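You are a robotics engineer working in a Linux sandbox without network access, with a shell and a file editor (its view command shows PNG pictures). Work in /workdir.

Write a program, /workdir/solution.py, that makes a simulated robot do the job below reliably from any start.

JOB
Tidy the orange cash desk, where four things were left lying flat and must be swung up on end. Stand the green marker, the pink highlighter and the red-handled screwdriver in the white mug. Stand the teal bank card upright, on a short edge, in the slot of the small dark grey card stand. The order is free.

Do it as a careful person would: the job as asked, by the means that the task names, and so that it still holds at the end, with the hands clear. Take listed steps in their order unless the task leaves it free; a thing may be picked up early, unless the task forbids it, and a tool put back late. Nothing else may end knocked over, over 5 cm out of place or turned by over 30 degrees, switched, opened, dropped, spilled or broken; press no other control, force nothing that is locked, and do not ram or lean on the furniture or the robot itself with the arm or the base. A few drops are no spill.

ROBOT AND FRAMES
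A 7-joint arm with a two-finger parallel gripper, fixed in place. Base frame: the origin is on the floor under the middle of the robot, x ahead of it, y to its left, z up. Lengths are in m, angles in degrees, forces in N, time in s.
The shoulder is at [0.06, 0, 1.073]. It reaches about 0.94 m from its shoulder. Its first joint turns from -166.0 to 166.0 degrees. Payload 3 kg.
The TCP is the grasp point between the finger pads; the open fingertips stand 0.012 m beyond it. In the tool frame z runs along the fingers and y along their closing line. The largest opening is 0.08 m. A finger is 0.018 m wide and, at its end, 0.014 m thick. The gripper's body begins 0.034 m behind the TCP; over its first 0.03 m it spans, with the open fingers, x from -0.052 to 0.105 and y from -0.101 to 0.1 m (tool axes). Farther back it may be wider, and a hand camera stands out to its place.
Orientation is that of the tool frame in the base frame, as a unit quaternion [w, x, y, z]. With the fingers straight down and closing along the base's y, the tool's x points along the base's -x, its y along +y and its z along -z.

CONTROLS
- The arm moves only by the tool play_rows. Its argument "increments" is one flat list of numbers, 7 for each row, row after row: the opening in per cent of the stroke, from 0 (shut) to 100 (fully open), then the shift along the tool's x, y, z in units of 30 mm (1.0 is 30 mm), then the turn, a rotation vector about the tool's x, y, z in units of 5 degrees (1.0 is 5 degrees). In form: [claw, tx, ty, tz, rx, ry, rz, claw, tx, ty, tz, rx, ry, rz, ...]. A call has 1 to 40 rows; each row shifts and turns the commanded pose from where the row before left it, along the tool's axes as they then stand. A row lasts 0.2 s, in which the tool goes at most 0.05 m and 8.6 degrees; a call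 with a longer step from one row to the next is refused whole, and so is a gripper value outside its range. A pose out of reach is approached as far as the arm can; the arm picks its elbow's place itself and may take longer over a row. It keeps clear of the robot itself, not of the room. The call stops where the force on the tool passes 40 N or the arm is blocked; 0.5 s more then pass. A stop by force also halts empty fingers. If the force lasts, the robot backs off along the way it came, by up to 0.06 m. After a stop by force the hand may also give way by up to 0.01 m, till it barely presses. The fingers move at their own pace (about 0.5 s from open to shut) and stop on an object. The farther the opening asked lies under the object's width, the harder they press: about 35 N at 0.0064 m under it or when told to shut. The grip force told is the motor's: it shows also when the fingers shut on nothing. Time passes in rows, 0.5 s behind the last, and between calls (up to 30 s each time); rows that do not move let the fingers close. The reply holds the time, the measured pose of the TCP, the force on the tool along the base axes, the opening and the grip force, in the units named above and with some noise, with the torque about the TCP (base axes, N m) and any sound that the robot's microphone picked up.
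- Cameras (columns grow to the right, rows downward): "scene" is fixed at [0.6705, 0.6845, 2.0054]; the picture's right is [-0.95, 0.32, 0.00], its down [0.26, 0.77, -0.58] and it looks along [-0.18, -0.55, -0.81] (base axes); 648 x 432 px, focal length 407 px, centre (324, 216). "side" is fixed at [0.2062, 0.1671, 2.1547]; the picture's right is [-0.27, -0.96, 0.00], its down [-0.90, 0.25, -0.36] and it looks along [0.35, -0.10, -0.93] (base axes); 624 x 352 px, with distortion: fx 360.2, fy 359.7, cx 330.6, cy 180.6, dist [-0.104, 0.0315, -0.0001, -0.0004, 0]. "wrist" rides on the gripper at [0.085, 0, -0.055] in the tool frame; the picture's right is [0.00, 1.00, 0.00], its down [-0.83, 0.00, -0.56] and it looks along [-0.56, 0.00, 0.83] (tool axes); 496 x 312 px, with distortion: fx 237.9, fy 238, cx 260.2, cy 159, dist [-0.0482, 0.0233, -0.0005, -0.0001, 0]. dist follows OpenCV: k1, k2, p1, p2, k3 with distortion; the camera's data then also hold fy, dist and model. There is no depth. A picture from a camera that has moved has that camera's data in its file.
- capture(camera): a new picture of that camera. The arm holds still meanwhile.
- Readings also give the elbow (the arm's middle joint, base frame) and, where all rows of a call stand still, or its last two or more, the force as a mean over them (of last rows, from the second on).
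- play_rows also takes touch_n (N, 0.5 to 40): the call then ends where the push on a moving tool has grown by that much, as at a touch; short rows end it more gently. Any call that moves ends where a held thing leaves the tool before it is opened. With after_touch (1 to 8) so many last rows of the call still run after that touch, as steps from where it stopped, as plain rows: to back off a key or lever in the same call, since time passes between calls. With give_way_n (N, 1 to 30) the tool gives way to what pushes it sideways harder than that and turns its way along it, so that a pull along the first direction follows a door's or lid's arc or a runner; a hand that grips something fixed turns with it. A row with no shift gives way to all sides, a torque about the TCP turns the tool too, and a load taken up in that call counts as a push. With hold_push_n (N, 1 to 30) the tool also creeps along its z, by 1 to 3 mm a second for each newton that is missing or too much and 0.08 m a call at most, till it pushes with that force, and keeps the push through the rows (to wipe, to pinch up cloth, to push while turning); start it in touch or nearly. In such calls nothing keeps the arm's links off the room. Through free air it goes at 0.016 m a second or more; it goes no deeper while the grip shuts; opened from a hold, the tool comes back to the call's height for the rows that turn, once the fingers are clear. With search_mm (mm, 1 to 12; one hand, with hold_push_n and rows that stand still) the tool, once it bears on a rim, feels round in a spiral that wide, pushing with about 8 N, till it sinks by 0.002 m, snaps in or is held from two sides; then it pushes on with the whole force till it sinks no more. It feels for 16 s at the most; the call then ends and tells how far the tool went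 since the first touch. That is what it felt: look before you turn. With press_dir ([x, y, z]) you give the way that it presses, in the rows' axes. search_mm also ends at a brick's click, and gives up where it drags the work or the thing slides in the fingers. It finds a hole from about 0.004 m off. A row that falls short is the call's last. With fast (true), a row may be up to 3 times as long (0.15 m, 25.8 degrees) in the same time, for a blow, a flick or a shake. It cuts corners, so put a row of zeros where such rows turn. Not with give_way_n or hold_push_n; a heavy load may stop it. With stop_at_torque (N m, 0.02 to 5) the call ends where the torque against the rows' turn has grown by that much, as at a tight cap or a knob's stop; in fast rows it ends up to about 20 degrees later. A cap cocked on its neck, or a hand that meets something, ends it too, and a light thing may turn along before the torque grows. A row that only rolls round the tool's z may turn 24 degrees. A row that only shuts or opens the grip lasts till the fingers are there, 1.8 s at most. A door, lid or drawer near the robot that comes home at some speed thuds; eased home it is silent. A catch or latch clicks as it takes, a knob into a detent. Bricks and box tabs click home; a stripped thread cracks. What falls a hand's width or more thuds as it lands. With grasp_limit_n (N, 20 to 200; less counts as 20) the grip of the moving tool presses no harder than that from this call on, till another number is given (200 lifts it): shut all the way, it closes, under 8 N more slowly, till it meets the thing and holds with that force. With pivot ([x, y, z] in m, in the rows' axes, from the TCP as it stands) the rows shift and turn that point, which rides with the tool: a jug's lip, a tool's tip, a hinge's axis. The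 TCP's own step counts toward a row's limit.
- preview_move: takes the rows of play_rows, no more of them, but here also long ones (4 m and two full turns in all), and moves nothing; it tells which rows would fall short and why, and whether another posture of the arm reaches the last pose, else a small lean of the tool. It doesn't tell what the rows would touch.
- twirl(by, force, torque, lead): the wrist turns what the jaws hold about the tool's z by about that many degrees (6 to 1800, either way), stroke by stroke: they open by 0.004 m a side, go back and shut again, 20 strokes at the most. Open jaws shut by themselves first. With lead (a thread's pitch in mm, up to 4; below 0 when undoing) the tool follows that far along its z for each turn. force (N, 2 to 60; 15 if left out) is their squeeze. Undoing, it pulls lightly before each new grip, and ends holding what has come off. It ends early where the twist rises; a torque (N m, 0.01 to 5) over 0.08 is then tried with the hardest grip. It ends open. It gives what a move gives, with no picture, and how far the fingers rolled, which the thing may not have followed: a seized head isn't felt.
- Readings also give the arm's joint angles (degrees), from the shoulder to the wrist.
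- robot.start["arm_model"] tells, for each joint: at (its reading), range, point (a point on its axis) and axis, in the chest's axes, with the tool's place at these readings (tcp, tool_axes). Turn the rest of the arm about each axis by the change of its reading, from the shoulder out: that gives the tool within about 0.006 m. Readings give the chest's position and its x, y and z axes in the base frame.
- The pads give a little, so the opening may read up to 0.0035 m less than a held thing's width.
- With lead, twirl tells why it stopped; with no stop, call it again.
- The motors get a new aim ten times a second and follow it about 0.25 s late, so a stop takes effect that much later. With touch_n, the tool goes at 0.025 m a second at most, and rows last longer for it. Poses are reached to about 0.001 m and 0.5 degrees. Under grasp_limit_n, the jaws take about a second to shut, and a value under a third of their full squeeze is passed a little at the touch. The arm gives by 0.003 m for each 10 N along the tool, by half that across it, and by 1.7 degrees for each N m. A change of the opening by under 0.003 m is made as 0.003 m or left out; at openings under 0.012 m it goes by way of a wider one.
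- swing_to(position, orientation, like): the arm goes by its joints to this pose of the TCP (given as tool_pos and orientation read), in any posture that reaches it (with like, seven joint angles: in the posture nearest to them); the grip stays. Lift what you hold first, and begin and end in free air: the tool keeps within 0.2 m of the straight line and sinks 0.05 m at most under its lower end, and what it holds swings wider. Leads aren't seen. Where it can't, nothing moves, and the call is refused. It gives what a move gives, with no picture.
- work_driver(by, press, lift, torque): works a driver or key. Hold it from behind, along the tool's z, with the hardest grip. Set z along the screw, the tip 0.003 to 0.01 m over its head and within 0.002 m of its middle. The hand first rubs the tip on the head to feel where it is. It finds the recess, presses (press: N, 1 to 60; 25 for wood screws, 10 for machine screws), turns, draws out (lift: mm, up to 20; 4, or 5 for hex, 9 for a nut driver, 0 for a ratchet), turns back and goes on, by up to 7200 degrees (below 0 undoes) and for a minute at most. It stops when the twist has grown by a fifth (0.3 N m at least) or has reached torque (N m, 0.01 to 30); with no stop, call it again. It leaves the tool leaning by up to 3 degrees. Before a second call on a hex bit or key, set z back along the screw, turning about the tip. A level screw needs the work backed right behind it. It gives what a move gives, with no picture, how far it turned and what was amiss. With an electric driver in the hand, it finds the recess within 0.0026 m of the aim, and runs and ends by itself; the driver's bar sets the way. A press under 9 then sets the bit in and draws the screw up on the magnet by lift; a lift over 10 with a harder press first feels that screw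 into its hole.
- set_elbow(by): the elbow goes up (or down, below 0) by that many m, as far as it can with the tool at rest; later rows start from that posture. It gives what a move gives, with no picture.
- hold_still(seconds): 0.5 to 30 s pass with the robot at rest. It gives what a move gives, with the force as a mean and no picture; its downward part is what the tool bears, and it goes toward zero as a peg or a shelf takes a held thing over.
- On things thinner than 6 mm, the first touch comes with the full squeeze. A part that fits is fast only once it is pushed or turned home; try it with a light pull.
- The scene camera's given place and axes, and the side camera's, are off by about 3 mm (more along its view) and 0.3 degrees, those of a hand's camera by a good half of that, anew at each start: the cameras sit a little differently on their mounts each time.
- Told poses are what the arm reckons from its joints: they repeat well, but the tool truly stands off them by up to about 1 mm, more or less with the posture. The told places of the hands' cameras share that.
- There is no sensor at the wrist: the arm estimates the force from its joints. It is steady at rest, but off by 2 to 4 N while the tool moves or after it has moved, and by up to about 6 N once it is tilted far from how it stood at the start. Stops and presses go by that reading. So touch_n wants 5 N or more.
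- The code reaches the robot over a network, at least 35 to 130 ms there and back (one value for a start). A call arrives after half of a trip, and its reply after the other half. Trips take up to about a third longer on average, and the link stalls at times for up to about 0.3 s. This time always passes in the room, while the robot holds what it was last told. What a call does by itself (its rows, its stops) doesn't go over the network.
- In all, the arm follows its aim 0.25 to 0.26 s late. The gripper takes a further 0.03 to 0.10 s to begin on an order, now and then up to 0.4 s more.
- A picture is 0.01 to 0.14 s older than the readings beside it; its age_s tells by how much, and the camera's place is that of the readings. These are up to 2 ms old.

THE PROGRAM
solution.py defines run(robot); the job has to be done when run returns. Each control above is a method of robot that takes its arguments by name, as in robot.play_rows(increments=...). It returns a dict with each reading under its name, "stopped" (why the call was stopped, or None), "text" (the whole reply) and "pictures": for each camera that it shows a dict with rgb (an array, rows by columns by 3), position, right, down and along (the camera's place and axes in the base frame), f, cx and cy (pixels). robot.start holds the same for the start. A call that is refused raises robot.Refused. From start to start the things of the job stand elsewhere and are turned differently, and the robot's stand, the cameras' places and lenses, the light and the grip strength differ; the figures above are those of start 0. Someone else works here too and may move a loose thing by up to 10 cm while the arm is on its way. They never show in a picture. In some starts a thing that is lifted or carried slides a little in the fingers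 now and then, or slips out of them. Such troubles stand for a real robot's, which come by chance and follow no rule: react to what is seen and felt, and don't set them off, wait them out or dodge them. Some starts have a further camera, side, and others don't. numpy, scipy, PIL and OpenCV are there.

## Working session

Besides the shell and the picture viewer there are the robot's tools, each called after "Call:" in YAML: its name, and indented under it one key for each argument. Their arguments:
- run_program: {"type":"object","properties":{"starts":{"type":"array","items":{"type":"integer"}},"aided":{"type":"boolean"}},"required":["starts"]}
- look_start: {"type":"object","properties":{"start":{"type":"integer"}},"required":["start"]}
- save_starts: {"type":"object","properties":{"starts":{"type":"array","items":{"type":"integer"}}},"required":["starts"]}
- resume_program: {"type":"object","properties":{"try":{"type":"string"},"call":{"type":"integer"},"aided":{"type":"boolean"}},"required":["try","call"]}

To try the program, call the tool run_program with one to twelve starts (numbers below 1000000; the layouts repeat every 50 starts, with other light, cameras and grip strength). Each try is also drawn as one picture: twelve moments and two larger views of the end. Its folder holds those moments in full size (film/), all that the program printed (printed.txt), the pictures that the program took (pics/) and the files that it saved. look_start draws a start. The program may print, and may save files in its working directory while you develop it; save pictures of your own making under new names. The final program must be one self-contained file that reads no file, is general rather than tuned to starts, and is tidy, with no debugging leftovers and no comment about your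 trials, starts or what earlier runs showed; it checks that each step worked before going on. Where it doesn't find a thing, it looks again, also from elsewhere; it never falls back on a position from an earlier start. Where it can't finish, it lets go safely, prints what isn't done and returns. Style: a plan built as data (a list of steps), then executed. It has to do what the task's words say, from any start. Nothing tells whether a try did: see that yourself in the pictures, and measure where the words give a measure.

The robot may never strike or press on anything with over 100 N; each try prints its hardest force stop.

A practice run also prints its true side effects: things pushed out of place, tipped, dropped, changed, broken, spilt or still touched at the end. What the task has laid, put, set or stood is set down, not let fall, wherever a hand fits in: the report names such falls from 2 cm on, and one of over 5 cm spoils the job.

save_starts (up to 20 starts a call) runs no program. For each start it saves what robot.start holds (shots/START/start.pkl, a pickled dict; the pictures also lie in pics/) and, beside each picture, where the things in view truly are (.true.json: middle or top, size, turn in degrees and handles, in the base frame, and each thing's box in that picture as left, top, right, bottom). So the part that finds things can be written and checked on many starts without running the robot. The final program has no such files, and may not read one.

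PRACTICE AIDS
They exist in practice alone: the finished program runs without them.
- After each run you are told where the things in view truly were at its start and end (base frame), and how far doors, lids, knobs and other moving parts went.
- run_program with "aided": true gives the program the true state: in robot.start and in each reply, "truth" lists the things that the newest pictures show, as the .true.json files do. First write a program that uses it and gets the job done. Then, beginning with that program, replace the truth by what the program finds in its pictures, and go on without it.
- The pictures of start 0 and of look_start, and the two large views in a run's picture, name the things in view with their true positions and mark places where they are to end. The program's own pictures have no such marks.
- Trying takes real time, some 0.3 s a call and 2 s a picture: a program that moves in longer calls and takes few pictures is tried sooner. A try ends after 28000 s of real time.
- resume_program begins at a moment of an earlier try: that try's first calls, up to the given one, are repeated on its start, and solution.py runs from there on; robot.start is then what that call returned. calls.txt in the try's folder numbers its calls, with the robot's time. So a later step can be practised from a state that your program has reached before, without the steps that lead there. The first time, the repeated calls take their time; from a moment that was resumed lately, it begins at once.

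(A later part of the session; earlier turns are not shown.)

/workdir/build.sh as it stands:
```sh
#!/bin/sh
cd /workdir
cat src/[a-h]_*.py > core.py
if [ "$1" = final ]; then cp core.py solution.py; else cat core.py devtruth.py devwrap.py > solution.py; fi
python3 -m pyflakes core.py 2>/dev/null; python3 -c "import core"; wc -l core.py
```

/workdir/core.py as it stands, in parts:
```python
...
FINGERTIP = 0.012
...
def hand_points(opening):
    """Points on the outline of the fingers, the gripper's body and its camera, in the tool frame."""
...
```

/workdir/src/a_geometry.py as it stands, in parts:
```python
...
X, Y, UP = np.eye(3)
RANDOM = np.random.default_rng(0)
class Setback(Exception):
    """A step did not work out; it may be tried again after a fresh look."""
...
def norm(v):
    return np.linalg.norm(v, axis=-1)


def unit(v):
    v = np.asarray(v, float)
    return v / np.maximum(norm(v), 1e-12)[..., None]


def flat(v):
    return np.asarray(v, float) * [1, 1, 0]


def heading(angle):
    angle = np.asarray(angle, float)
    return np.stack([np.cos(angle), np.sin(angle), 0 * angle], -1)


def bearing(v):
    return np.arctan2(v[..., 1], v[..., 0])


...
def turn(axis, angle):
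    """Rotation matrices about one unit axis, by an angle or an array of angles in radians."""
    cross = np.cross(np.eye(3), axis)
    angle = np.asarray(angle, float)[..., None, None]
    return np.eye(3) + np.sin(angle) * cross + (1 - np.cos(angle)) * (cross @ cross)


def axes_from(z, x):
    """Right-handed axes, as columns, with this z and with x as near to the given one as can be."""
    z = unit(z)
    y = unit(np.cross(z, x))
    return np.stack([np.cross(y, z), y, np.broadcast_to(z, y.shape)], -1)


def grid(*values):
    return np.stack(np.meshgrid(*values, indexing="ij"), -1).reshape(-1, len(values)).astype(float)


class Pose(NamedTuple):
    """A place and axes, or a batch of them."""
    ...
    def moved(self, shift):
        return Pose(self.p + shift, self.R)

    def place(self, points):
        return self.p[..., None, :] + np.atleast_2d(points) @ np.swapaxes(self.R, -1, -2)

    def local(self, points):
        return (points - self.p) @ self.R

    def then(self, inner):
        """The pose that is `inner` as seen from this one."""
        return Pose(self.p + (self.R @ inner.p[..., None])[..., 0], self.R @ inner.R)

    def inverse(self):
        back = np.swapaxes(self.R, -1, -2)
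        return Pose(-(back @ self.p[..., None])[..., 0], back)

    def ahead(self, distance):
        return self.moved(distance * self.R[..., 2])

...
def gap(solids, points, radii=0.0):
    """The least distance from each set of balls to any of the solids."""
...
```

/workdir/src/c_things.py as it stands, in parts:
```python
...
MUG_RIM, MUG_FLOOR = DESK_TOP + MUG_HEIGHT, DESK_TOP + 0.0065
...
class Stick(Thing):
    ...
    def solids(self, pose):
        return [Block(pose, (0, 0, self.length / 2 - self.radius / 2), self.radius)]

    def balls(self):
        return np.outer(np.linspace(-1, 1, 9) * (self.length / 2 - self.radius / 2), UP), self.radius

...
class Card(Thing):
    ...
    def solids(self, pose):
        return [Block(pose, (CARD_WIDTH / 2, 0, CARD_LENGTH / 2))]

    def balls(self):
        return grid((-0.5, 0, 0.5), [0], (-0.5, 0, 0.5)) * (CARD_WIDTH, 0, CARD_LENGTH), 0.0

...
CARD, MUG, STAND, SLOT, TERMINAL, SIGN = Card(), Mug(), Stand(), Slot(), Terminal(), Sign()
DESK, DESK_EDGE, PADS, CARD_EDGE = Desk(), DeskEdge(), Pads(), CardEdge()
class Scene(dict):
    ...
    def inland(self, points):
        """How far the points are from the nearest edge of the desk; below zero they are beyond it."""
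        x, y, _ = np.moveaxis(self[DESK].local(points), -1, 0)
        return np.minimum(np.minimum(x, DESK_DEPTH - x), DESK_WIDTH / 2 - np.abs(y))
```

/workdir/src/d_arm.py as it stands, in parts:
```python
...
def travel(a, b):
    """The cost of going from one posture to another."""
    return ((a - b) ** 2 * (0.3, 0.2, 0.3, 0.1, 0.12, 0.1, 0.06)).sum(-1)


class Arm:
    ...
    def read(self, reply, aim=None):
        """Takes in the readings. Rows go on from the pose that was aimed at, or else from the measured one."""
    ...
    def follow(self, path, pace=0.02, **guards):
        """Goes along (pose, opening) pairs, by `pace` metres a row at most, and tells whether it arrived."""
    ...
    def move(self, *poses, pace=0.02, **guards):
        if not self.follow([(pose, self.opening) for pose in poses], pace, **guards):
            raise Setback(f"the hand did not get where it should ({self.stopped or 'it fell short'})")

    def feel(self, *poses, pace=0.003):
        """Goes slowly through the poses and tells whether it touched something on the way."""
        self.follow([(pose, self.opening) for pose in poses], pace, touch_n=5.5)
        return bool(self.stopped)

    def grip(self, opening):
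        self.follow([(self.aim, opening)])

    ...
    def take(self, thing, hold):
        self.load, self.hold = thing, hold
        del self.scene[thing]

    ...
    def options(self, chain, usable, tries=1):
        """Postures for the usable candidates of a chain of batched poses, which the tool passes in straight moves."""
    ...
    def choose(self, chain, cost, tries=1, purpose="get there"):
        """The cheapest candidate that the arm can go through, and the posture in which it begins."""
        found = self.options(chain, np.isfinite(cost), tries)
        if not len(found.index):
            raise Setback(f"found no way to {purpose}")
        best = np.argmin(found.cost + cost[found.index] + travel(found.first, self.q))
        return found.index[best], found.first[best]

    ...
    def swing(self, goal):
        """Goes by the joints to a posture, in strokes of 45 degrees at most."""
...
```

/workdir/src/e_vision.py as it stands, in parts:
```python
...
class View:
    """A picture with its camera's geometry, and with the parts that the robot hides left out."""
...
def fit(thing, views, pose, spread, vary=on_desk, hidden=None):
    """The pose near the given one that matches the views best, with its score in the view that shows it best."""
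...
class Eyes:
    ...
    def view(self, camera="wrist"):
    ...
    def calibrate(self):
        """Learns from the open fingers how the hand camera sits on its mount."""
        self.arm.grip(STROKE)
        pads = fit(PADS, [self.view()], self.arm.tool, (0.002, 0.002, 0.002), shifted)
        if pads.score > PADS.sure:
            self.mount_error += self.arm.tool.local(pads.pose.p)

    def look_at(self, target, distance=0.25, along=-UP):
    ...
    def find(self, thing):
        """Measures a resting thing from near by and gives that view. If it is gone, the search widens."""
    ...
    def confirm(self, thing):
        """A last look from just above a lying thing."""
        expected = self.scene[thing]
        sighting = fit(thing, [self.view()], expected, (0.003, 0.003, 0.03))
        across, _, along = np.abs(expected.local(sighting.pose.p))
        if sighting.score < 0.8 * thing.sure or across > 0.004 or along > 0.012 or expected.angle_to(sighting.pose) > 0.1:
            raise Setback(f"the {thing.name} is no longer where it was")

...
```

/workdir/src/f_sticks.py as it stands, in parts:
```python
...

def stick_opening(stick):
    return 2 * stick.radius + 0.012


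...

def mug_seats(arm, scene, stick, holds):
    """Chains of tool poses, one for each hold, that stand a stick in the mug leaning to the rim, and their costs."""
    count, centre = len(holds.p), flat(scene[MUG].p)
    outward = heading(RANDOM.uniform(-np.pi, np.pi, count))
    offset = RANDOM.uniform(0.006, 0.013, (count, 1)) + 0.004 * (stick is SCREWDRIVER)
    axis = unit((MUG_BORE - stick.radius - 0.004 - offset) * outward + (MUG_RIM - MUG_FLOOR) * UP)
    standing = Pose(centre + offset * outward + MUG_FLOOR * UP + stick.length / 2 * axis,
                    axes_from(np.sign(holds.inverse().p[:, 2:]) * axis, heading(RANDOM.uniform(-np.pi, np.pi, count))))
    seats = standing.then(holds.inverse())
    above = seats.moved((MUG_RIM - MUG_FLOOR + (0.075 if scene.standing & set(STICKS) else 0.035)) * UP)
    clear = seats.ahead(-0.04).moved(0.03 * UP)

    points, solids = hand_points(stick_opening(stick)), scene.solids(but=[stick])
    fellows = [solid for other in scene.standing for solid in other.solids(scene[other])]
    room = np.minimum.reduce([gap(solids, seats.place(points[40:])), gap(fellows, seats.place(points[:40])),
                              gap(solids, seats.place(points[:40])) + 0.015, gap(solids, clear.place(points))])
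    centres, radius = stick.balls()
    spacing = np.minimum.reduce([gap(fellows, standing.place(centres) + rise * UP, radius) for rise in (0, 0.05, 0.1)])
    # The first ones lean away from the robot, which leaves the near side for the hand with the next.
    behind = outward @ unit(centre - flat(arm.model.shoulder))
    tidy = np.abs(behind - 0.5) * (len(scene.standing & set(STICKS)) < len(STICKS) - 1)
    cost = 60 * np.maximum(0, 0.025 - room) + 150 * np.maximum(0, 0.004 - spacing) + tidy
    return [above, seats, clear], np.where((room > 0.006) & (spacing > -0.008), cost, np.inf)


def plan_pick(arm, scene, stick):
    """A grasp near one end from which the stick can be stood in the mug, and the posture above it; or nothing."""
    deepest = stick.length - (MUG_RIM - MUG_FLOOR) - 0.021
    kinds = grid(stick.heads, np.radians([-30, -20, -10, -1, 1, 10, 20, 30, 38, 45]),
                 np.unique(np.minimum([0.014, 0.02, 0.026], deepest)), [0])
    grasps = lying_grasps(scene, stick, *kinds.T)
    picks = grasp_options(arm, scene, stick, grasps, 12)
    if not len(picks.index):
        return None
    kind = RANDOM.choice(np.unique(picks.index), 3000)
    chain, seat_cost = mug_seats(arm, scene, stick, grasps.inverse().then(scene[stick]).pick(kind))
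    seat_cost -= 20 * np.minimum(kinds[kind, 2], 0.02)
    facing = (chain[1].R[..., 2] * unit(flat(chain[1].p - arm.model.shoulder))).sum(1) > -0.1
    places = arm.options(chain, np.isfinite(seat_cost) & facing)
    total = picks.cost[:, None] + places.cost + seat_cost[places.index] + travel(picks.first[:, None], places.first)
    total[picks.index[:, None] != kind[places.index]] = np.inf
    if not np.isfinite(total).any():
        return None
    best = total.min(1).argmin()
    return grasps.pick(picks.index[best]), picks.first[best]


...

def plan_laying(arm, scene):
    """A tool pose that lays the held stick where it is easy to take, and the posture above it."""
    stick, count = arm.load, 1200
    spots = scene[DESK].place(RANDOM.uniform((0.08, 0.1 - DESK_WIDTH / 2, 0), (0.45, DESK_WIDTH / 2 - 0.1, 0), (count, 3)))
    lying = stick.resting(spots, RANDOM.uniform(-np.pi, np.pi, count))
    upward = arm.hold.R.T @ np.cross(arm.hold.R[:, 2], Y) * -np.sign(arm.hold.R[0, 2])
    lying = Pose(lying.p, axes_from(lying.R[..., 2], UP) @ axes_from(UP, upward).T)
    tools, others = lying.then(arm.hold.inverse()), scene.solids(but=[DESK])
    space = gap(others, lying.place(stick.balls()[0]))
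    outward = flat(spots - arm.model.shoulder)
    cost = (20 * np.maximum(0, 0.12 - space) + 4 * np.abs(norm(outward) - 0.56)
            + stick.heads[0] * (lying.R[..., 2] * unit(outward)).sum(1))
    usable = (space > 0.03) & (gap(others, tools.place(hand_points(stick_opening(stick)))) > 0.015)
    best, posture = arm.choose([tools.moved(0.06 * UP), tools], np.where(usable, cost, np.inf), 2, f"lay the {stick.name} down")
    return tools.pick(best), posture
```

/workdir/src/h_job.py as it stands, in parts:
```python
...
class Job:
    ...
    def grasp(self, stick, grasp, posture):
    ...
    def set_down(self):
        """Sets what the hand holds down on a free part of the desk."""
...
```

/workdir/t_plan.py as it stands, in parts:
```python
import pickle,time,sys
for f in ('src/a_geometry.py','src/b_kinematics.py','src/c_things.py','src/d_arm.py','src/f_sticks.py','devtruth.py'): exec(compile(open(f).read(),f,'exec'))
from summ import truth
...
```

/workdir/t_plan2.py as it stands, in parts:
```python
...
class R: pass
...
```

```bash
cd /workdir && cat src/h_job.py devwrap.py
```

```text
# ---------------------------------------------------------------- the steps

class Job:
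    """Each step checks its own outcome and raises a Setback where that is not as it should be."""

    def __init__(self, robot):
        self.scene = Scene()
        self.arm = Arm(robot, self.scene)
        self.eyes = Eyes(robot, self.arm, self.scene)

    def survey(self, desk):
        self.eyes.calibrate()
        self.eyes.survey()
        if TERMINAL not in self.scene:
            raise Setback(f"cannot make out what is on the {desk.name}")

    def locate(self, thing):
        """Notes what was moved meanwhile, then measures where the thing is to go and where it lies."""
        scene, eyes = self.scene, self.eyes
        resting = [other for other in scene if other is not DESK and other not in scene.standing]
        moved = eyes.moved_things(resting, eyes.fixed_views())
        if thing is CARD:
            eyes.find(STAND)
            if CARD not in scene:
                eyes.look_at_slot()
        elif thing not in scene:
            eyes.look_into_mug([stick for stick in STICKS if stick in scene.standing or stick is thing])
        elif MUG in moved or MUG not in scene or not scene.standing:
            eyes.look_into_mug([stick for stick in STICKS if stick in scene.standing])
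        if thing in STICKS and thing not in scene.standing:
            eyes.find(thing)

    def grasp(self, stick, grasp, posture):
        arm = self.arm
        arm.grip(stick_opening(stick))
        arm.swing(posture)
        arm.move(grasp.moved(0.028 * UP), pace=0.01)
        self.eyes.confirm(stick)
        arm.feel(grasp)
        if norm(arm.tool.p - grasp.p) > 0.004:
            raise Setback(f"something is in the way above the {stick.name}")
        arm.grip(0)
        if abs(arm.width - 2 * stick.radius + 0.001) > 0.0045:
            arm.grip(stick_opening(stick))
            raise Setback(f"the fingers missed the {stick.name}")
        arm.take(stick, grasp.inverse().then(self.scene[stick]))
        arm.move(arm.haven, pace=0.01)
        self.need_load(stick)

    def need_load(self, thing):
        if self.arm.load is not thing:
            raise Setback(f"the {thing.name} slipped out of the fingers")

    def pick_up(self, stick):
        """Takes the stick by one end. Where it lies too awkwardly for that, it is first laid in a better place."""
        pick = plan_pick(self.arm, self.scene, stick)
        if pick is None:
            self.grasp(stick, *plan_any_pick(self.arm, self.scene, stick))
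            self.set_down()
            self.eyes.find(stick)
            pick = plan_pick(self.arm, self.scene, stick)
        if pick is None:
            raise Setback(f"found no way to take the {stick.name} to the mug")
        self.grasp(stick, *pick)

    def set_down(self):
        """Sets what the hand holds down on a free part of the desk."""
        arm = self.arm
        spot, posture = (plan_squaring if arm.load is CARD else plan_laying)(arm, self.scene)
        arm.swing(posture)
        arm.feel(spot)
        if arm.load:
            arm.release(0.03)
        arm.move(arm.haven, pace=0.01)

    def stand_in_mug(self, stick):
        arm, scene, eyes = self.arm, self.scene, self.eyes
        chain, cost = mug_seats(arm, scene, stick, arm.hold.pick(None).pick([0] * 3000))
        best, posture = arm.choose(chain, cost, 1, f"stand the {stick.name} in the mug")
        _, seat, clear = (poses.pick(best) for poses in chain)
        arm.swing(posture)
        self.need_load(stick)
        for goal in (seat.moved((MUG_RIM - MUG_FLOOR + 0.015) * UP), seat.moved(-0.003 * UP)):
            arm.feel(goal)
            self.need_load(stick)
            if eyes.moved_things([MUG], eyes.fixed_views()):
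                raise Setback("the mug was moved")
            if norm(arm.tool.p - goal.p) > 0.012:
                raise Setback(f"the {stick.name} met something on its way into the mug")
        arm.release(stick_opening(stick))
        scene.standing.add(stick)
        arm.haven = clear
        arm.move(arm.aim.ahead(-0.025), clear, pace=0.008)

    def check_mug(self, stick):
        self.eyes.look_into_mug([other for other in STICKS if other in self.scene.standing])
        if stick not in self.scene.standing:
            raise Setback(f"the {stick.name} does not stand in the mug")

    def slide_over_edge(self, card):
        """Slides the card under the fingertips until one end sticks out over the desk's edge."""
        arm, scene, site = self.arm, self.scene, None
        arm.grip(DRAG_OPENING)
        for _ in range(8):
            self.eyes.measure_edge(self.eyes.find(card))
            scene[card] = facing_inward(scene, scene[card])
            site = site or scoop_site(arm, scene)
            goal = scene[DESK].then(site)
            inward, along, _ = scene[DESK].local(scene[card].p) - site.p
            if -0.004 < inward < 0.0025 and abs(along) < 0.008 and goal.angle_to(scene[card]) < 0.07:
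                return
            press, stop, posture = plan_drag(arm, scene, goal)
            arm.swing(posture)
            arm.move(press.moved(0.02 * UP), pace=0.01)
            self.eyes.confirm(card)
            if arm.feel(press.moved(0.002 * UP)):
                raise Setback("something is in the way above the card")
            arm.drag(press, stop)
        raise Setback("the card does not follow the fingers")

    def scoop_up(self, card):
        """Slips one finger under the card's free end, raises that end till it lies along the pads, and grips."""
        arm, scene = self.arm, self.scene
        lying, pitch, side, posture = plan_scoop(arm, scene, scene[card].pick(None), np.zeros(1))
        _, under, _, taken = scoop_chain(lying, pitch, side)
        opening = scoop_opening(pitch)
        arm.grip(opening)
        arm.swing(posture)
        if self.eyes.moved_things([card], self.eyes.fixed_views()):
            raise Setback("the card was moved")
        arm.feel(under)
        if norm(arm.tool.p - under.p) > 0.005:
            raise Setback("the fingers met something at the desk's edge")
        arm.haven = taken
        arm.move(*[scoop_pose(lying, pitch, side, raised, opening) for raised in np.linspace(0, pitch, 7)], pace=0.004)
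        narrowing = [*np.arange(opening, 0.012, -0.004), 0.012, 0]
        arm.follow([(scoop_pose(lying, pitch, side, pitch, width), width) for width in narrowing], 0.003)
        arm.grip(0)
        arm.take(card, Pose((CARD_LENGTH / 2 - 0.003) * UP, np.eye(3)))
        arm.move(taken, pace=0.01)
        left_behind = fit(card, self.eyes.fixed_views(), lying, (0.005, 0.005, 0.05))
        if left_behind.score > 0.55 and norm(left_behind.pose.p - lying.p) < 0.02 and arm.width < 0.0004:
            raise Setback("the card seems to have stayed on the desk")

    def square_up(self, card):
        """Stands the card on the desk, lets it settle on its edge, grips it anew and measures it in the hand."""
        arm = self.arm
        spot, posture = plan_squaring(arm, self.scene)
        arm.swing(posture)
        arm.feel(spot)
        self.need_load(card)
        arm.grip(0.012)
        arm.feel(spot)
        arm.grip(0)
        arm.move(spot.moved(0.015 * UP), pace=0.005)
        holds = Pose(grid(np.arange(-0.02, 0.021, 0.002), np.arange(-0.003, 0.0031, 0.0005), [CARD_HOLD - CARD_LENGTH / 2]), np.eye(3))
        edge = best_of(CARD_EDGE, [self.eyes.view()], shifted(arm.tool, holds.p), (0.001, 0.0003), vary=shifted)
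        arm.hold = arm.tool.inverse().then(edge.pose)
        if edge.score < CARD_EDGE.sure:
            arm.feel(spot)
            arm.load = None
            arm.grip(0.03)
            raise Setback("the card is not in the fingers")
        arm.move(arm.haven, pace=0.01)

    def stand_in_slot(self, card):
        arm, scene = self.arm, self.scene
        slot = self.find_slot()
        way = corner_first(slot, arm.hold)
        slip = arm.settle(way[0], CARD_HOLD * UP + CARD_WIDTH / 2 * X)
        arm.feel(*[pose.moved(slip) for pose in (*way[1:], way[-1].ahead(0.024))])
        self.need_load(card)
        if abs(arm.tool.ahead(CARD_HOLD).p[2] - SLOT_FLOOR) > 0.005:
            raise Setback("the card did not go down the slot")
        arm.release(0.03)
        scene.standing.add(card)
        arm.haven = arm.aim.ahead(-0.07)
        arm.move(arm.haven, pace=0.01)

    def find_slot(self):
        """Brings the card just beside the slot and measures that: z is down, x along it as the tool's."""
        arm, scene = self.arm, self.scene
        for _ in range(3):
            yaw = bearing(arm.tool.R[:, 0])
            yaw += wrap(bearing(scene[STAND].R[:, 0]) - yaw, np.pi)
            beside = upright_tool(scene[STAND].p + (STAND_HEIGHT + 0.008) * UP + 0.008 * heading(yaw + np.pi / 2), yaw)
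            arm.swing(arm.choose([beside.moved(0.025 * UP).pick(None), beside.pick(None)], np.zeros(1), 30, "reach the stand")[1])
            arm.move(beside, pace=0.008)
            view = self.eyes.view()
            expected, sighting = scene[STAND], search_slot(view, scene[STAND])
            if sighting.score > SLOT.sure:
                scene[STAND] = sighting.pose
                yaw += wrap(bearing(sighting.pose.R[:, 0]) - yaw, np.pi)
                if norm(sighting.pose.p - expected.p) < 0.004:
                    return Pose(sighting.pose.p + STAND_HEIGHT * UP, axes_from(-UP, heading(yaw)))
            arm.move(arm.haven, pace=0.01)
            if sighting.score <= SLOT.sure:
                self.eyes.find(STAND)
        raise Setback("cannot see the slot")

    def check_slot(self, card):
        self.eyes.look_at_slot()
        if card not in self.scene.standing:
            raise Setback("the card does not stand in the slot")

    def check_all(self, _):
        """A last look at both places; it leaves the hand clear of everything."""
        self.eyes.look_into_mug([stick for stick in STICKS if stick in self.scene.standing])

    def recover(self, give_up):
        """Backs out to free air. With a stick in hand the mug is measured anew, or else the load is set down."""
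        arm = self.arm
        if norm(arm.haven.p - arm.tool.p) > 0.003:
            arm.follow([(arm.haven, arm.opening)], 0.006)
        if arm.load and give_up:
            self.set_down()
        elif arm.load in STICKS:
            self.eyes.look_into_mug([stick for stick in STICKS if stick in self.scene.standing])


# ---------------------------------------------------------------- the plan

class Step(NamedTuple):
    action: Callable
    thing: Thing
    loaded: bool = False
    check: bool = False


def make_plan(things):
    plan = []
    for thing in things:
        if thing is CARD:
            plan += [Step(Job.locate, CARD), Step(Job.slide_over_edge, CARD), Step(Job.scoop_up, CARD),
                     Step(Job.square_up, CARD, loaded=True), Step(Job.stand_in_slot, CARD, loaded=True),
                     Step(Job.check_slot, CARD, check=True)]
        else:
            plan += [Step(Job.locate, thing), Step(Job.pick_up, thing), Step(Job.stand_in_mug, thing, loaded=True),
                     Step(Job.check_mug, thing, check=True)]
    return plan + [Step(Job.check_all, MUG)]


def execute(plan, job, troubles):
    """Runs the steps. After a setback a thing's steps start over, or go on from the carry while it is still held."""
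    setbacks, at = Counter(), 0
    while at < len(plan):
        step = plan[at]
        at += 1
        if setbacks[step.thing] >= 6 or (step.thing in job.scene.standing and not step.check):
            continue
        try:
            step.action(job, step.thing)
        except troubles as trouble:
            print(f"{step.thing.name}, {step.action.__name__}: {trouble}")
            setbacks[step.thing] += 1
            try:
                job.recover(give_up=setbacks[step.thing] % 3 == 0 or not step.loaded and step.thing is not CARD)
            except troubles as further:
                print(f"while backing out: {further}")
            at = next(i for i, other in enumerate(plan) if other.thing is step.thing and (other.loaded or not job.arm.load))


def run(robot):
    job, things = Job(robot), [*STICKS, CARD]
    plan = [Step(Job.survey, DESK)] + make_plan(things)
    for _ in range(2):
        execute(plan, job, (Setback, robot.Refused))
        left = [thing for thing in things if thing not in job.scene.standing]
        if not left:
            print("All four things stand where they should.")
            return
        plan = make_plan(left)
    print("Not done: " + ", ".join(thing.name for thing in left))


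# ================= development wrapper: logging only
import pickle, sys, time, traceback
_real_run=run
def run(robot):
    out=open('out.txt','w',buffering=1); keep=sys.stdout; sys.stdout=out; np.set_printoptions(suppress=True,linewidth=200,precision=3)
    LOG=[]; T={}; J={}; t0=time.process_time()
    def note(tr):
        for t in tr or []:
            if t['name'] in NAMES: T[NAMES[t['name']]]=t
    note(robot.start.get('truth'))
    class Rb:
        start=robot.start; Refused=robot.Refused
        def __getattr__(s,n):
            def call(**kw):
                r=getattr(robot,n)(**kw); a=J['job'].arm if J else None
                if 'time_s' in r: J['t']=r['time_s']
                if n=='capture':
                    note(r.get('truth')); c=kw['camera']
                    LOG.append(dict(tag=J.get('tag'),cam=c,pic=r['pictures'][c],truth=r.get('truth'),q=a.q,tool=tuple(a.tool),width=a.width,load=a.load and a.load.name,hold=a.load and tuple(a.hold),mount=J['job'].eyes.mount_error.copy(),scene={k.name:tuple(v) for k,v in J['job'].scene.items()},standing=[k.name for k in J['job'].scene.standing]))
                    for t in r.get('truth') or []:
                        if a.load and NAMES.get(t['name']) is a.load:
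                            e=(a.tool.local(np.array(t['centre']))-a.hold.p)*1000
                            if norm(e)>4.5: print('    [in hand off]',e.round(),a.width,'pic',len(LOG)-1)
                elif r.get('stopped') and 'as much as was asked' not in r['stopped']: print('    [stop]',n,r['stopped'][:90],r['tool_pos'],r['wrist_force'],r['time_s'])
                for l in r.get('text','').split('\n'):
                    if 'sound' in l or 'heard' in l: print('    [sound]',l[:100],r.get('time_s'))
                return r
            return call
    def E(th,pose):
        k=STAND if th is SLOT else th
        if k not in T: return ''
        return 'err '+str(((pose.p-(np.array(T[k]['centre']) if th in STICKS or th is CARD else truth_pose(T[k]).p))*1000).round().astype(int))
    def spy(cls,name,after=None,before=None):
        f=getattr(cls,name) if isinstance(cls,type) else cls[name]
        def g(*a,**k):
            if before: before(*a)
            r=f(*a,**k)
            if after: after(r,*a)
            return r
        g.__name__=name
        setattr(cls,name,g) if isinstance(cls,type) else cls.__setitem__(name,g)
    def tag(name):
        def f(job,th=None,*a): J['tag']=name+' '+(th.colour if th else ''); print(f"{J.get('t',0):.0f}s cpu{time.process_time()-t0:.0f} p{len(LOG)}",J['tag'])
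        return f
    spy(Job,'__init__',lambda r,job,*a:J.update(job=job))
    for n in ('survey','locate','pick_up','set_down','stand_in_mug','check_mug','slide_over_edge','scoop_up','square_up','stand_in_slot','check_slot','check_all'):
        if hasattr(Job,n): spy(Job,n,before=tag(n))
    G=globals()
    spy(Eyes,'survey',lambda r,e:print('   ',(e.mount_error*1000).round(1),*[f'{k.name[:9]} {E(k,v)}' for k,v in e.scene.items()]))
    spy(Eyes,'find',lambda r,e,th:print('    found',th.name,e.scene[DESK].local(e.scene[th].p),E(th,e.scene[th])))
    spy(G,'search_in_mug',lambda r,s,*a:print('    in mug',s.colour,round(r.score,2),E(s,r.pose),'lean',np.degrees(np.arccos(abs(r.pose.R[2,2]))).round(),T.get(s,{}).get('foot_top_z')))
    spy(G,'search_slot',lambda r,*a:print('    slot',round(r.score,2),E(SLOT,r.pose)))
    spy(G,'best_of',lambda r,th,*a:th is CARD_EDGE and print('    edge',round(r.score,2),E(CARD,r.pose)))
    spy(G,'plan_scoop',lambda r,arm,sc,*a:print('    scoop',sc[DESK].local(r[0].p)[1].round(3),np.degrees([bearing(sc[DESK].R.T@r[0].R[:,2]),r[1]]).round(),r[2]))
    spy(Job,'grasp',lambda r,j,s,g,q:print('    grasp tilt',np.degrees(np.arcsin(g.R[2,0])).round(),'width',j.arm.width))
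    spy(Arm,'feel',lambda r,a,*p:r and print('    touch',((a.tool.p-p[-1].p)*1000).round(1)))
    try: _real_run(Rb())
    except Exception: traceback.print_exc(file=out)
    finally:
        print('END',J.get('t'),[(k.colour,t['foot_top_z'],t['tilt']) for k,t in T.items()]); pickle.dump(LOG,open('log.pkl','wb')); sys.stdout=keep
```

```bash
cd /workdir && cat t_fing.py && cat devtruth.py && cat t_vis.py && ls runs && cat runs/012_start0/out.txt
```

```text
from t_vis import *
from camlib import Cam
from scipy.optimize import minimize
import glob
V=[]
for i in range(40):
    s=pickle.load(open(f'shots/{i}/start.pkl','rb')); T=Pose(np.array(s['tool_pos']),Rotation.from_quat(np.roll(s['orientation'],-1)).as_matrix())
    V.append((View(s['pictures']['wrist'],[]),T,s['gripper_width'],s['pictures']['wrist']))
v,T,w,p=V[0]; C=Cam(p); print(T.local(C.o),sorted(set(x[2] for x in V)))
def back(u,vv,x):
    d=C.ray([[115+u/5.4-0.5,212+vv/5.4-0.5]])[0]@T.R; o=T.local(C.o); return o+d*(x-o[0])/d[0]
P=np.array([back(158,72,0.0087),back(72,238,0.0087),back(88,250,0.0087),back(158,378,-0.0087)]); P[:,1]=-P[:,1]-0.04; print(P*1000)
class Pads(Thing):
    def __init__(s,P): s.P=P
    def marks(s,poses,eye):
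        t=np.linspace(0.1,0.9,10)[:,None]; pts=np.vstack([s.P[0]+t*(s.P[1]-s.P[0]),s.P[2]+t*(s.P[3]-s.P[2])])+0.04*Y
        pts=np.vstack([pts,pts*(1,-1,1)])
        return [Marks('black',1,poses.place(pts),staggered(0.002*np.sign(pts)*Y)@np.swapaxes(poses.R,-1,-2))]
def vary(pose,c): return Pose(pose.place(c),np.broadcast_to(pose.R,(len(c),3,3)))
for it in range(3):
    F=[fit(Pads(P),[v],T,(0.002,0.002,0.002),vary) for v,T,w,p in V]; D=np.array([T.local(f.pose.p) for f,(v,T,w,p) in zip(F,V)])
    print(D.mean(0)*1000,D.std(0)*1000,np.percentile([f.score for f in F],[0,50,100]))
    def cost(x):
        Q=P.copy(); Q[:,1]+=x/1000
        return -sum(v.match(Pads(Q),f.pose.pick(None))[0][0] for f,(v,T,w,p) in zip(F,V))
    x=minimize(cost,np.zeros(4),method='Nelder-Mead',options=dict(initial_simplex=np.vstack([np.zeros(4),0.3*np.eye(4)]),xatol=0.01,fatol=0.01)).x
    P[:,1]+=x/1000; P+=D.mean(0)*(1,0,1)
print((P*1000).round(2)); print(D[[0,1,3,5,6]]*1000)
F2=[fit(Pads(P),[v],T,(0.002,0.002,0.002),vary) for v,T,w,p in V]; print('repeat',np.abs([a.pose.p-b.pose.p for a,b in zip(F,F2)]).max()*1000)
pickle.dump(np.array([T.local(f.pose.p) for f,(v,T,w,p) in zip(F2,V)]),open('v/cal.pkl','wb'))
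def truth_pose(t):
    n=t['name']
    if n not in NAMES: return None
    c=np.array(t['centre']); y=np.radians(t['yaw'])
    if n in('marker pen','highlighter'): return Pose(c,axes_from(heading(y),UP))
    if n=='cross screwdriver': return Pose(c,axes_from(heading(y+np.pi/2),UP))
    if n=='bank card': return Pose(flat(c)+(DESK_TOP+0.0004)*UP,axes_from(heading(y+np.pi/2),heading(y)))
    if n=='mug': return Pose(flat(c)-0.018*heading(y)+DESK_TOP*UP,turn(UP,y))
    if n=='payment card stand': return Pose(flat(c)+DESK_TOP*UP,turn(UP,y))
NAMES={'marker pen':MARKER,'highlighter':HIGHLIGHTER,'cross screwdriver':SCREWDRIVER,'bank card':CARD,'mug':MUG,'payment card stand':STAND}
def truth_scene(things,scene=None):
    scene=Scene() if scene is None else scene
    for t in things:
        if t['name'] in NAMES: scene[NAMES[t['name']]]=truth_pose(t)
        if t['name']=='payment card stand first well':
            F=Pose(flat(t['top'])+DESK_TOP*UP,turn(UP,np.radians(t['yaw']+90)))
            scene[STAND]=F.then(Pose(np.zeros(3),turn(UP,-np.pi/2)))
            scene[DESK]=F.then(Pose(np.array([-0.12,0.372,0]),np.eye(3)))
            scene[TERMINAL]=F.then(Pose(np.array([0.03,0.15,0]),np.eye(3)))
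            scene[SIGN]=F.then(Pose(np.array([0.30,0,0]),turn(UP,np.pi/2)))
    return scene
import pickle,time,sys
for f in ('src/a_geometry.py','src/b_kinematics.py','src/c_things.py','src/d_arm.py','src/e_vision.py','devtruth.py'): exec(compile(open(f).read(),f,'exec'))
from summ import truth
np.set_printoptions(suppress=True,linewidth=200,precision=3)
class R: pass
def err(th,a,b):
    k=2 if th in STICKS or th is CARD else 0
    return norm(flat(a.p-b.p))*1000, abs(np.degrees(wrap(bearing(a.R[:,k])-bearing(b.R[:,k]),np.pi if th in (CARD,STAND,SIGN,HIGHLIGHTER,SLOT) else 2*np.pi)))
if __name__=='__main__':
  cams=sys.argv[1].split(',')
  for i in map(int,sys.argv[2:]):
    r=R(); r.start=pickle.load(open(f'shots/{i}/start.pkl','rb'))
    sc=truth_scene(truth(i).values()); arm=Arm(r,sc); parts=robot_parts(arm.model,arm.q,arm.tool,arm.width)
    t=time.time(); views=[View(r.start['pictures'][c],parts[:2] if c=='wrist' else parts) for c in cams]
    d=search_desk(views,arm.model.shoulder); out=['%2d desk %.0f/%.0f %.2f'%(i,*err(DESK,d.pose,sc[DESK]),d.score)]
    my=Scene({DESK:sc[DESK]})
    for th in (TERMINAL,MUG,STAND,SIGN,*STICKS,CARD):
        s=search(th,views,my)
        if s.score>th.sure: my[th]=s.pose
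        if th not in sc: out.append('-'); continue
        e=err(th,s.pose,sc[th]); vis=max(v.match(th,sc[th].pick(None))[1][0] for v in views)
        out.append(('!' if e[0]>15 else '')+'%.0f/%.0f %.2f'%(*e,s.score)+('' if vis>0.8 else '(%.1f)'%vis))
    print(' | '.join(out),'%.0fs'%(time.time()-t))
003_start0
004_start0
005_start0
006_start0
007_start16
008_start16
009_start16
010_start0
010_start3
010_start5
011_start1
011_start3
011_start5
011_start6
012_start0
012_start6
0s cpu0 p0 survey 
    [0. 0. 0.] orange de  card term  white mug err [0 1 0] card stan err [ 3 -1  0] sign  teal bank err [2 1 0] pink high err [1 1 0] green mar err [3 0 0] red-handl err [2 1 0]
29s cpu36 p9 locate pink
    found white mug [0.443 0.163 0.   ] err [1 1 0]
    found pink highlighter [ 0.349 -0.173  0.008] err [0 1 0]
60s cpu38 p14 pick_up pink
pink highlighter, pick_up: the pink highlighter is no longer where it was
76s cpu40 p15 locate pink
    found white mug [0.442 0.162 0.   ] err [ 0 -1  0]
    found pink highlighter [ 0.401 -0.184  0.008] err [-2 -2 -1]
90s cpu43 p21 pick_up pink
    grasp tilt 20.0 width 0.016
101s cpu45 p22 stand_in_mug pink
    touch [-0.5 -1.9  6.3]
125s cpu48 p26 check_mug pink
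    found white mug [0.442 0.161 0.   ] err [ 0 -1  0]
    in mug pink 0.57 err [ 2  0 -2] lean 12.0 [1.116, 1.24]
134s cpu50 p28 locate green
    found green marker [ 0.078 -0.012  0.009] err [ 0 -3  0]
137s cpu51 p31 pick_up green
    grasp tilt 30.0 width 0.016
155s cpu54 p32 stand_in_mug green
    touch [-0.2 -1.3  4.9]
178s cpu56 p36 check_mug green
    found white mug [0.443 0.161 0.   ] err [ 1 -2  0]
    in mug pink 0.64 err [ 1  1 -1] lean 10.0 [1.116, 1.24]
    in mug green 0.52 err [ 1 -1 -2] lean 8.0 [1.116, 1.254]
186s cpu59 p38 locate red
    found red-handled screwdriver [ 0.225 -0.122  0.007] err [-3 -1  0]
192s cpu60 p41 pick_up red
    grasp tilt -1.0 width 0.0126
206s cpu61 p42 stand_in_mug red
red-handled screwdriver, stand_in_mug: the hand did not get where it should (it fell short)
232s cpu63 p46 check_mug red
    found white mug [0.441 0.16  0.   ] err [-1 -2  0]
    in mug pink 0.51 err [ 1 -1 -2] lean 13.0 [1.116, 1.24]
    in mug green 0.45 err [12  5 -3] lean 14.0 [1.116, 1.254]
    in mug red 0.47 err [-2  3  0] lean 16.0 [1.115, 1.256]
239s cpu67 p48 locate teal
    found card stand [ 0.118 -0.371  0.   ] err [-1 -1  0]
245s cpu68 p51 slide_over_edge teal
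    found teal bank card [0.056 0.118 0.   ] err [ 1 -1  0]
    scoop 0.093 [-0. 30.] 1.0
    found teal bank card [0.014 0.095 0.   ] err [ 0 -1  0]
270s cpu73 p55 scoop_up teal
    scoop 0.095 [-0. 30.] 1.0
286s cpu74 p59 square_up teal
    touch [-0.4  0.9 14.5]
    [in hand off] [  0.   0. -18.] 0.001 pic 59
    edge 0.69 err [-1  1  0]
304s cpu75 p60 stand_in_slot teal
    slot 0.91 err [-1 -1  0]
    touch [-0.1 -0.2  3. ]
316s cpu75 p61 check_slot teal
320s cpu75 p62 check_all cool
    found white mug [0.441 0.162 0.   ] err [-1 -1  0]
    in mug pink 0.6 err [ 2 -2 -2] lean 14.0 [1.116, 1.24]
    in mug green 0.27 err [10  5 -3] lean 14.0 [1.116, 1.254]
    in mug red 0.5 err [ 4 -9 -1] lean 20.0 [1.115, 1.256]
All four things stand where they should.
END 327.2 [('green', [1.116, 1.254], 93), ('cool', [1.11, 1.205], 0), ('pink', [1.116, 1.24], 78), ('red', [1.115, 1.256], 17), ('teal', [1.122, 1.207], 4), ('dark', [1.11, 1.152], 0)]
```

View /workdir/start0/pics/000_scene.png

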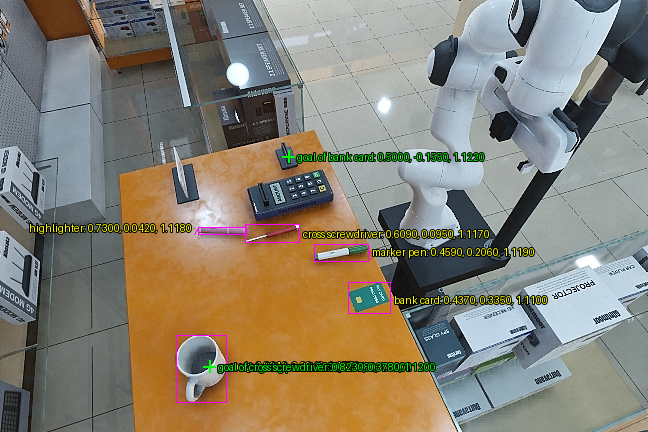

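```bash
cd /workdir && cat t_plan2.py && python3 - <<'EOF'
import re
p='src/e_vision.py'; s=open(p).read()
s=s.replace('''        pads = fit(PADS, [self.view()], self.arm.tool, (0.002, 0.002, 0.002), shifted)
        if pads.score > PADS.sure:
            self.mount_error += self.arm.tool.local(pads.pose.p)
''','''        view = View(self.robot.capture(camera="wrist")["pictures"]["wrist"], [])
        pads = fit(PADS, [view], self.arm.tool, (0.002, 0.002, 0.002), shifted)
        if pads.score > PADS.sure:
            self.mount_error = self.arm.tool.local(pads.pose.p)
''')
open(p,'w').write(s)

p='src/f_sticks.py'; s=open(p).read()
a=s.index('def stick_opening'); b=s.index('def mug_seats')
s=s[:a]+'''class Pick(NamedTuple):
    """A grasp: the tool's pose, the stick's pose in the tool frame, the opening before, and the posture above it."""
    cost: float
    tool: Pose
    hold: Pose
    opening: float
    posture: np.ndarray


def stick_opening(stick, skew=0.0):
    return 2 * stick.radius / np.cos(skew) + 0.032 * np.tan(skew) + 0.012


def lying_grasps(scene, stick, opening, head, tilt, inset, skew):
    """Tool poses on a lying stick, `inset` from its head and tilted back over it; below zero the camera trails.

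    Jaws that come down askew swing the stick into line as they shut, so its poses after that are given too.
    """
    pose = scene[stick]
    pivot = pose.p + (head * (stick.length / 2 - inset))[:, None] * pose.R[:, 2]
    swung = Pose(pivot, turn(UP, skew)).then(pose.moved(-pivot))
    down = -head[:, None] * unit(flat(swung.R[..., 2]))
    side, lean = np.where(tilt < 0, -1, 1)[:, None], np.abs(tilt)[:, None]
    centred = Pose(pivot, axes_from(np.sin(lean) * down - np.cos(lean) * UP, side * down))
    lowest = centred.place(hand_points(opening)[:40])[..., 2].min(1, keepdims=True)
    return centred.moved((pivot[:, 2:] - stick.radius + 0.0012 - lowest) * UP), swung


def grasp_options(arm, scene, stick, opening, grasps, swung, tries):
    """The ways to come down on the grasps from above, with their costs."""
    points, others = grasps.place(hand_points(opening)), scene.solids(but=[stick, DESK, CARD])
    room = np.minimum(gap(scene.solids(but=[stick]), points[:, 40:]) - 0.003, gap(others, points[:, :40]))
    before, after = (pose.place(stick.balls()[0]) for pose in (scene[stick], swung))
    free = np.minimum(gap(others, after), gap(others, (before + after) / 2)) > min(0.015, gap(others, before) - 1e-4)
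    found = arm.options([grasps.moved(0.06 * UP), grasps], free & (room > 0.001), tries)
    cost = found.cost + 0.3 * travel(found.first, arm.q) + 150 * np.maximum(0, 0.009 - room[found.index])
    return found._replace(cost=cost)


'''+s[b:]
a=s.index('def plan_pick'); b=s.index('def plan_laying')
s=s[:a]+'''def plan_end_pick(arm, scene, stick, skew):
    """A grasp near one end from which the stick can be stood in the mug, or nothing."""
    deepest, opening = stick.length - (MUG_RIM - MUG_FLOOR) - 0.021, stick_opening(stick, skew)
    kinds = grid(stick.heads, np.radians([-30, -20, -10, -1, 1, 10, 20, 30, 38, 45]),
                 np.unique(np.minimum([0.014, 0.02, 0.026], deepest)), np.unique([-skew, skew]))
    grasps, swung = lying_grasps(scene, stick, opening, *kinds.T)
    picks = grasp_options(arm, scene, stick, opening, grasps, swung, 12)
    if not len(picks.index):
        return None
    kind, holds = RANDOM.choice(np.unique(picks.index), 3000), grasps.inverse().then(swung)
    chain, seat_cost = mug_seats(arm, scene, stick, holds.pick(kind))
    seat_cost -= 20 * np.minimum(kinds[kind, 2], 0.02)
    facing = (chain[1].R[..., 2] * unit(flat(chain[1].p - arm.model.shoulder))).sum(1) > -0.1
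    places = arm.options(chain, np.isfinite(seat_cost) & facing)
    total = picks.cost[:, None] + places.cost + seat_cost[places.index] + travel(picks.first[:, None], places.first)
    total[picks.index[:, None] != kind[places.index]] = np.inf
    if not np.isfinite(total).any():
        return None
    best = total.min(1).argmin()
    index = picks.index[best]
    return Pick(total.min() + 3 * skew, grasps.pick(index), holds.pick(index), opening, picks.first[best])


def plan_any_pick(arm, scene, stick, skew):
    """A grasp anywhere on the stick's thick part, good enough to lay it elsewhere, or nothing."""
    kinds = grid((-1, 1), np.radians([-30, -15, -1, 1, 15, 30, 45]), np.arange(0.008, stick.length, 0.012),
                 np.unique([-skew, skew]))
    along, opening = kinds[:, 0] * (stick.length / 2 - kinds[:, 2]), stick_opening(stick, skew)
    thick = stick.bands[stick.bands[:, 2] > 0.005, :2]
    kinds = kinds[(along > thick.min() + 0.006) & (along < thick.max() - 0.006)]
    grasps, swung = lying_grasps(scene, stick, opening, *kinds.T)
    picks = grasp_options(arm, scene, stick, opening, grasps, swung, 4)
    if not len(picks.index):
        return None
    holds = grasps.inverse().then(swung).pick(picks.index)
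    total = picks.cost + 5 * norm(holds.p)
    best = total.argmin()
    return Pick(total[best] + 3 * skew, grasps.pick(picks.index[best]), holds.pick(best), opening, picks.first[best])


def best_pick(planner, arm, scene, stick):
    """The planner's cheapest grasp, or nothing. Skewed ones are weighed only where the straight one is awkward."""
    best = None
    for skew in np.radians([0, 20, 40]):
        if best is None or best.cost > 2.5 + 3 * skew:
            pick = planner(arm, scene, stick, skew)
            if pick and (best is None or pick.cost < best.cost):
                best = pick
    return best


def plan_push(arm, scene, stick):
    """Tool poses between which the shut fingers push a hemmed-in stick lengthways into the open, and the posture."""
    pose, count, others = scene[stick], 1500, scene.solids(but=[stick, DESK, CARD])
    way, stroke = RANDOM.choice((-1, 1), (count, 1)) * unit(flat(pose.R[:, 2])), RANDOM.uniform(0.03, 0.13, (count, 1))
    tilt = RANDOM.uniform(-0.4, 0.7, count)
    axes = axes_from(-UP, heading(bearing(way) + np.pi / 2 * RANDOM.integers(4, size=count))) @ turn(Y, tilt)
    points = Pose(np.zeros((count, 3)), axes).place(hand_points(0))
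    lowest = points[..., 2].min(1, keepdims=True)
    lead = np.where(points[..., 2] < lowest + 0.02, (points * way[:, None]).sum(-1), -1).max(1, keepdims=True)
    behind = pose.p - (stick.length / 2 + lead + 0.008) * way + (0.003 - stick.radius - lowest) * UP
    across = np.cross(UP, way)
    aside = RANDOM.uniform(-0.005, 0.005, (count, 1)) - FINGERTIP * (axes[..., 2] * across).sum(1, keepdims=True)
    start = Pose(behind + aside * across, axes)

    shares, centres = np.linspace(0, 1, 6)[:, None, None, None], pose.place(stick.balls()[0])
    track = shares * (stroke * way)[:, None]
    room = gap(others, start.place(hand_points(0)) + track).min(0)
    space = gap(others, centres + track)
    usable = ((room > 0.002) & (gap(DESK.solids(scene[DESK]), start.place(hand_points(0)[40:])) > 0.005)
              & (space.min(0) > np.minimum(space[0], stick.radius + 0.004) - 0.003)
              & (scene.inland(centres + track[-1]).min(1) > 0.02))
    cramped = np.maximum(0, 0.06 - gap(others, (centres + track[-1])[..., None, :])).mean(1)
    remote = np.maximum(0, norm(flat(pose.p + stroke * way - arm.model.shoulder)) - 0.6)
    cost = 60 * cramped + 10 * remote + 3 * stroke[:, 0] + tilt ** 2 + 150 * np.maximum(0, 0.007 - room)
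    stop = start.moved((stroke + 0.008) * way)
    chain = [start.moved(0.06 * UP), start, stop]
    best, posture = arm.choose(chain, np.where(usable, cost, np.inf), 2, f"get at the {stick.name}")
    return start.pick(best), stop.pick(best), posture


'''+s[b:]
open(p,'w').write(s)

p='src/h_job.py'; s=open(p).read()
a=s.index('    def grasp(self'); b=s.index('    def set_down')
s=s[:a]+'''    def grasp(self, stick, pick):
        arm = self.arm
        arm.grip(pick.opening)
        arm.swing(pick.posture)
        arm.move(pick.tool.moved(0.028 * UP), pace=0.01)
        self.eyes.confirm(stick)
        arm.feel(pick.tool)
        if norm(arm.tool.p - pick.tool.p) > 0.004:
            raise Setback(f"something is in the way above the {stick.name}")
        arm.follow([(arm.aim, opening) for opening in (*np.arange(pick.opening, 2 * stick.radius, -0.004), 0)])
        if abs(arm.width - 2 * stick.radius + 0.001) > 0.0045:
            arm.grip(pick.opening)
            raise Setback(f"the fingers missed the {stick.name}")
        arm.take(stick, pick.hold)
        arm.move(arm.haven, pace=0.01)
        self.need_load(stick)

    def need_load(self, thing):
        if self.arm.load is not thing:
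            raise Setback(f"the {thing.name} slipped out of the fingers")

    def push(self, stick):
        arm = self.arm
        start, stop, posture = plan_push(arm, self.scene, stick)
        arm.grip(0)
        arm.swing(posture)
        if not arm.feel(start):
            arm.feel(stop)
        arm.haven = arm.tool.moved(0.06 * UP + 0.004 * unit(start.p - stop.p))
        arm.back_out()

    def pick_up(self, stick):
        """Takes the stick by one end. Where it lies too awkwardly for that, it is first brought to a better place."""
        for _ in range(3):
            pick = best_pick(plan_end_pick, self.arm, self.scene, stick)
            if pick:
                return self.grasp(stick, pick)
            pick = best_pick(plan_any_pick, self.arm, self.scene, stick)
            if pick:
                self.grasp(stick, pick)
                self.set_down()
            else:
                self.push(stick)
            self.eyes.find(stick)
        raise Setback(f"found no way to take the {stick.name} to the mug")

'''+s[b:]
s=s.replace('''        arm.haven = clear
        arm.move(arm.aim.ahead(-0.025), clear, pace=0.008)
''','''        arm.haven = clear
        arm.back_out(arm.aim.ahead(-0.025))
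''')
s=s.replace('''        if norm(arm.haven.p - arm.tool.p) > 0.003:
            arm.follow([(arm.haven, arm.opening)], 0.006)
''','''        arm.back_out()
''')
s=s.replace("arm.move(arm.haven, pace=0.01)","arm.back_out()")
open(p,'w').write(s)

p='src/d_arm.py'; s=open(p).read()
s=s.replace('''    def grip(self, opening):''','''    def back_out(self, *via):
        """Goes to the haven, which it need not meet exactly."""
        if norm(self.tool.p - self.haven.p) > 0.003:
            self.follow([(pose, self.opening) for pose in (*via, self.haven)], 0.008)
        if norm(self.tool.p - self.haven.p) > 0.02:
            raise Setback(f"the hand could not back out ({self.stopped or 'it fell short'})")

    def grip(self, opening):''')
open(p,'w').write(s)
EOF
./build.sh; grep -n "fell short\|short" runs/012_start0/calls.txt | head; sed -n 1,5p runs/012_start0/calls.txt
```

```text
import pickle,time,sys
for f in ('src/a_geometry.py','src/b_kinematics.py','src/c_things.py','src/d_arm.py','src/g_card.py','devtruth.py'): exec(compile(open(f).read(),f,'exec'))
from summ import truth
np.set_printoptions(suppress=True,linewidth=200,precision=3)
class R: pass
for i in map(int,sys.argv[1:]):
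    r=R(); r.start=pickle.load(open(f'shots/{i}/start.pkl','rb'))
    sc=truth_scene(truth(i).values()); arm=Arm(r,sc)
    for s in STICKS: sc.pop(s)
    try:
        t=time.time(); site=scoop_site(arm,sc); t1=time.time()
        press,stop,q=plan_drag(arm,sc,site); t2=time.time(); arm.q=q; sc[CARD]=site
        card,pitch,side,q2=plan_scoop(arm,sc,site.pick(None),np.zeros(1)); kn=arm.route(q2); t3=time.time(); sc.pop(CARD); arm.q=q2
        spot,q3=plan_squaring(arm,sc)
        print(i,sc[DESK].local(site.p)[1].round(3),sc[DESK].local(stop.p)[:2],np.degrees(pitch).round(),side,np.degrees(q2).astype(int),len(kn),sc[DESK].local(spot.p)[:2],np.degrees(q3).astype(int),f'{t1-t:.1f} {t2-t1:.1f} {t3-t2:.1f}')
    except Setback as e: print(i,e)
1602 core.py
1 0.8 s play_rows
2 0.9 s capture
3 1.0 s capture
4 1.1 s capture
5 1.2 s capture
```

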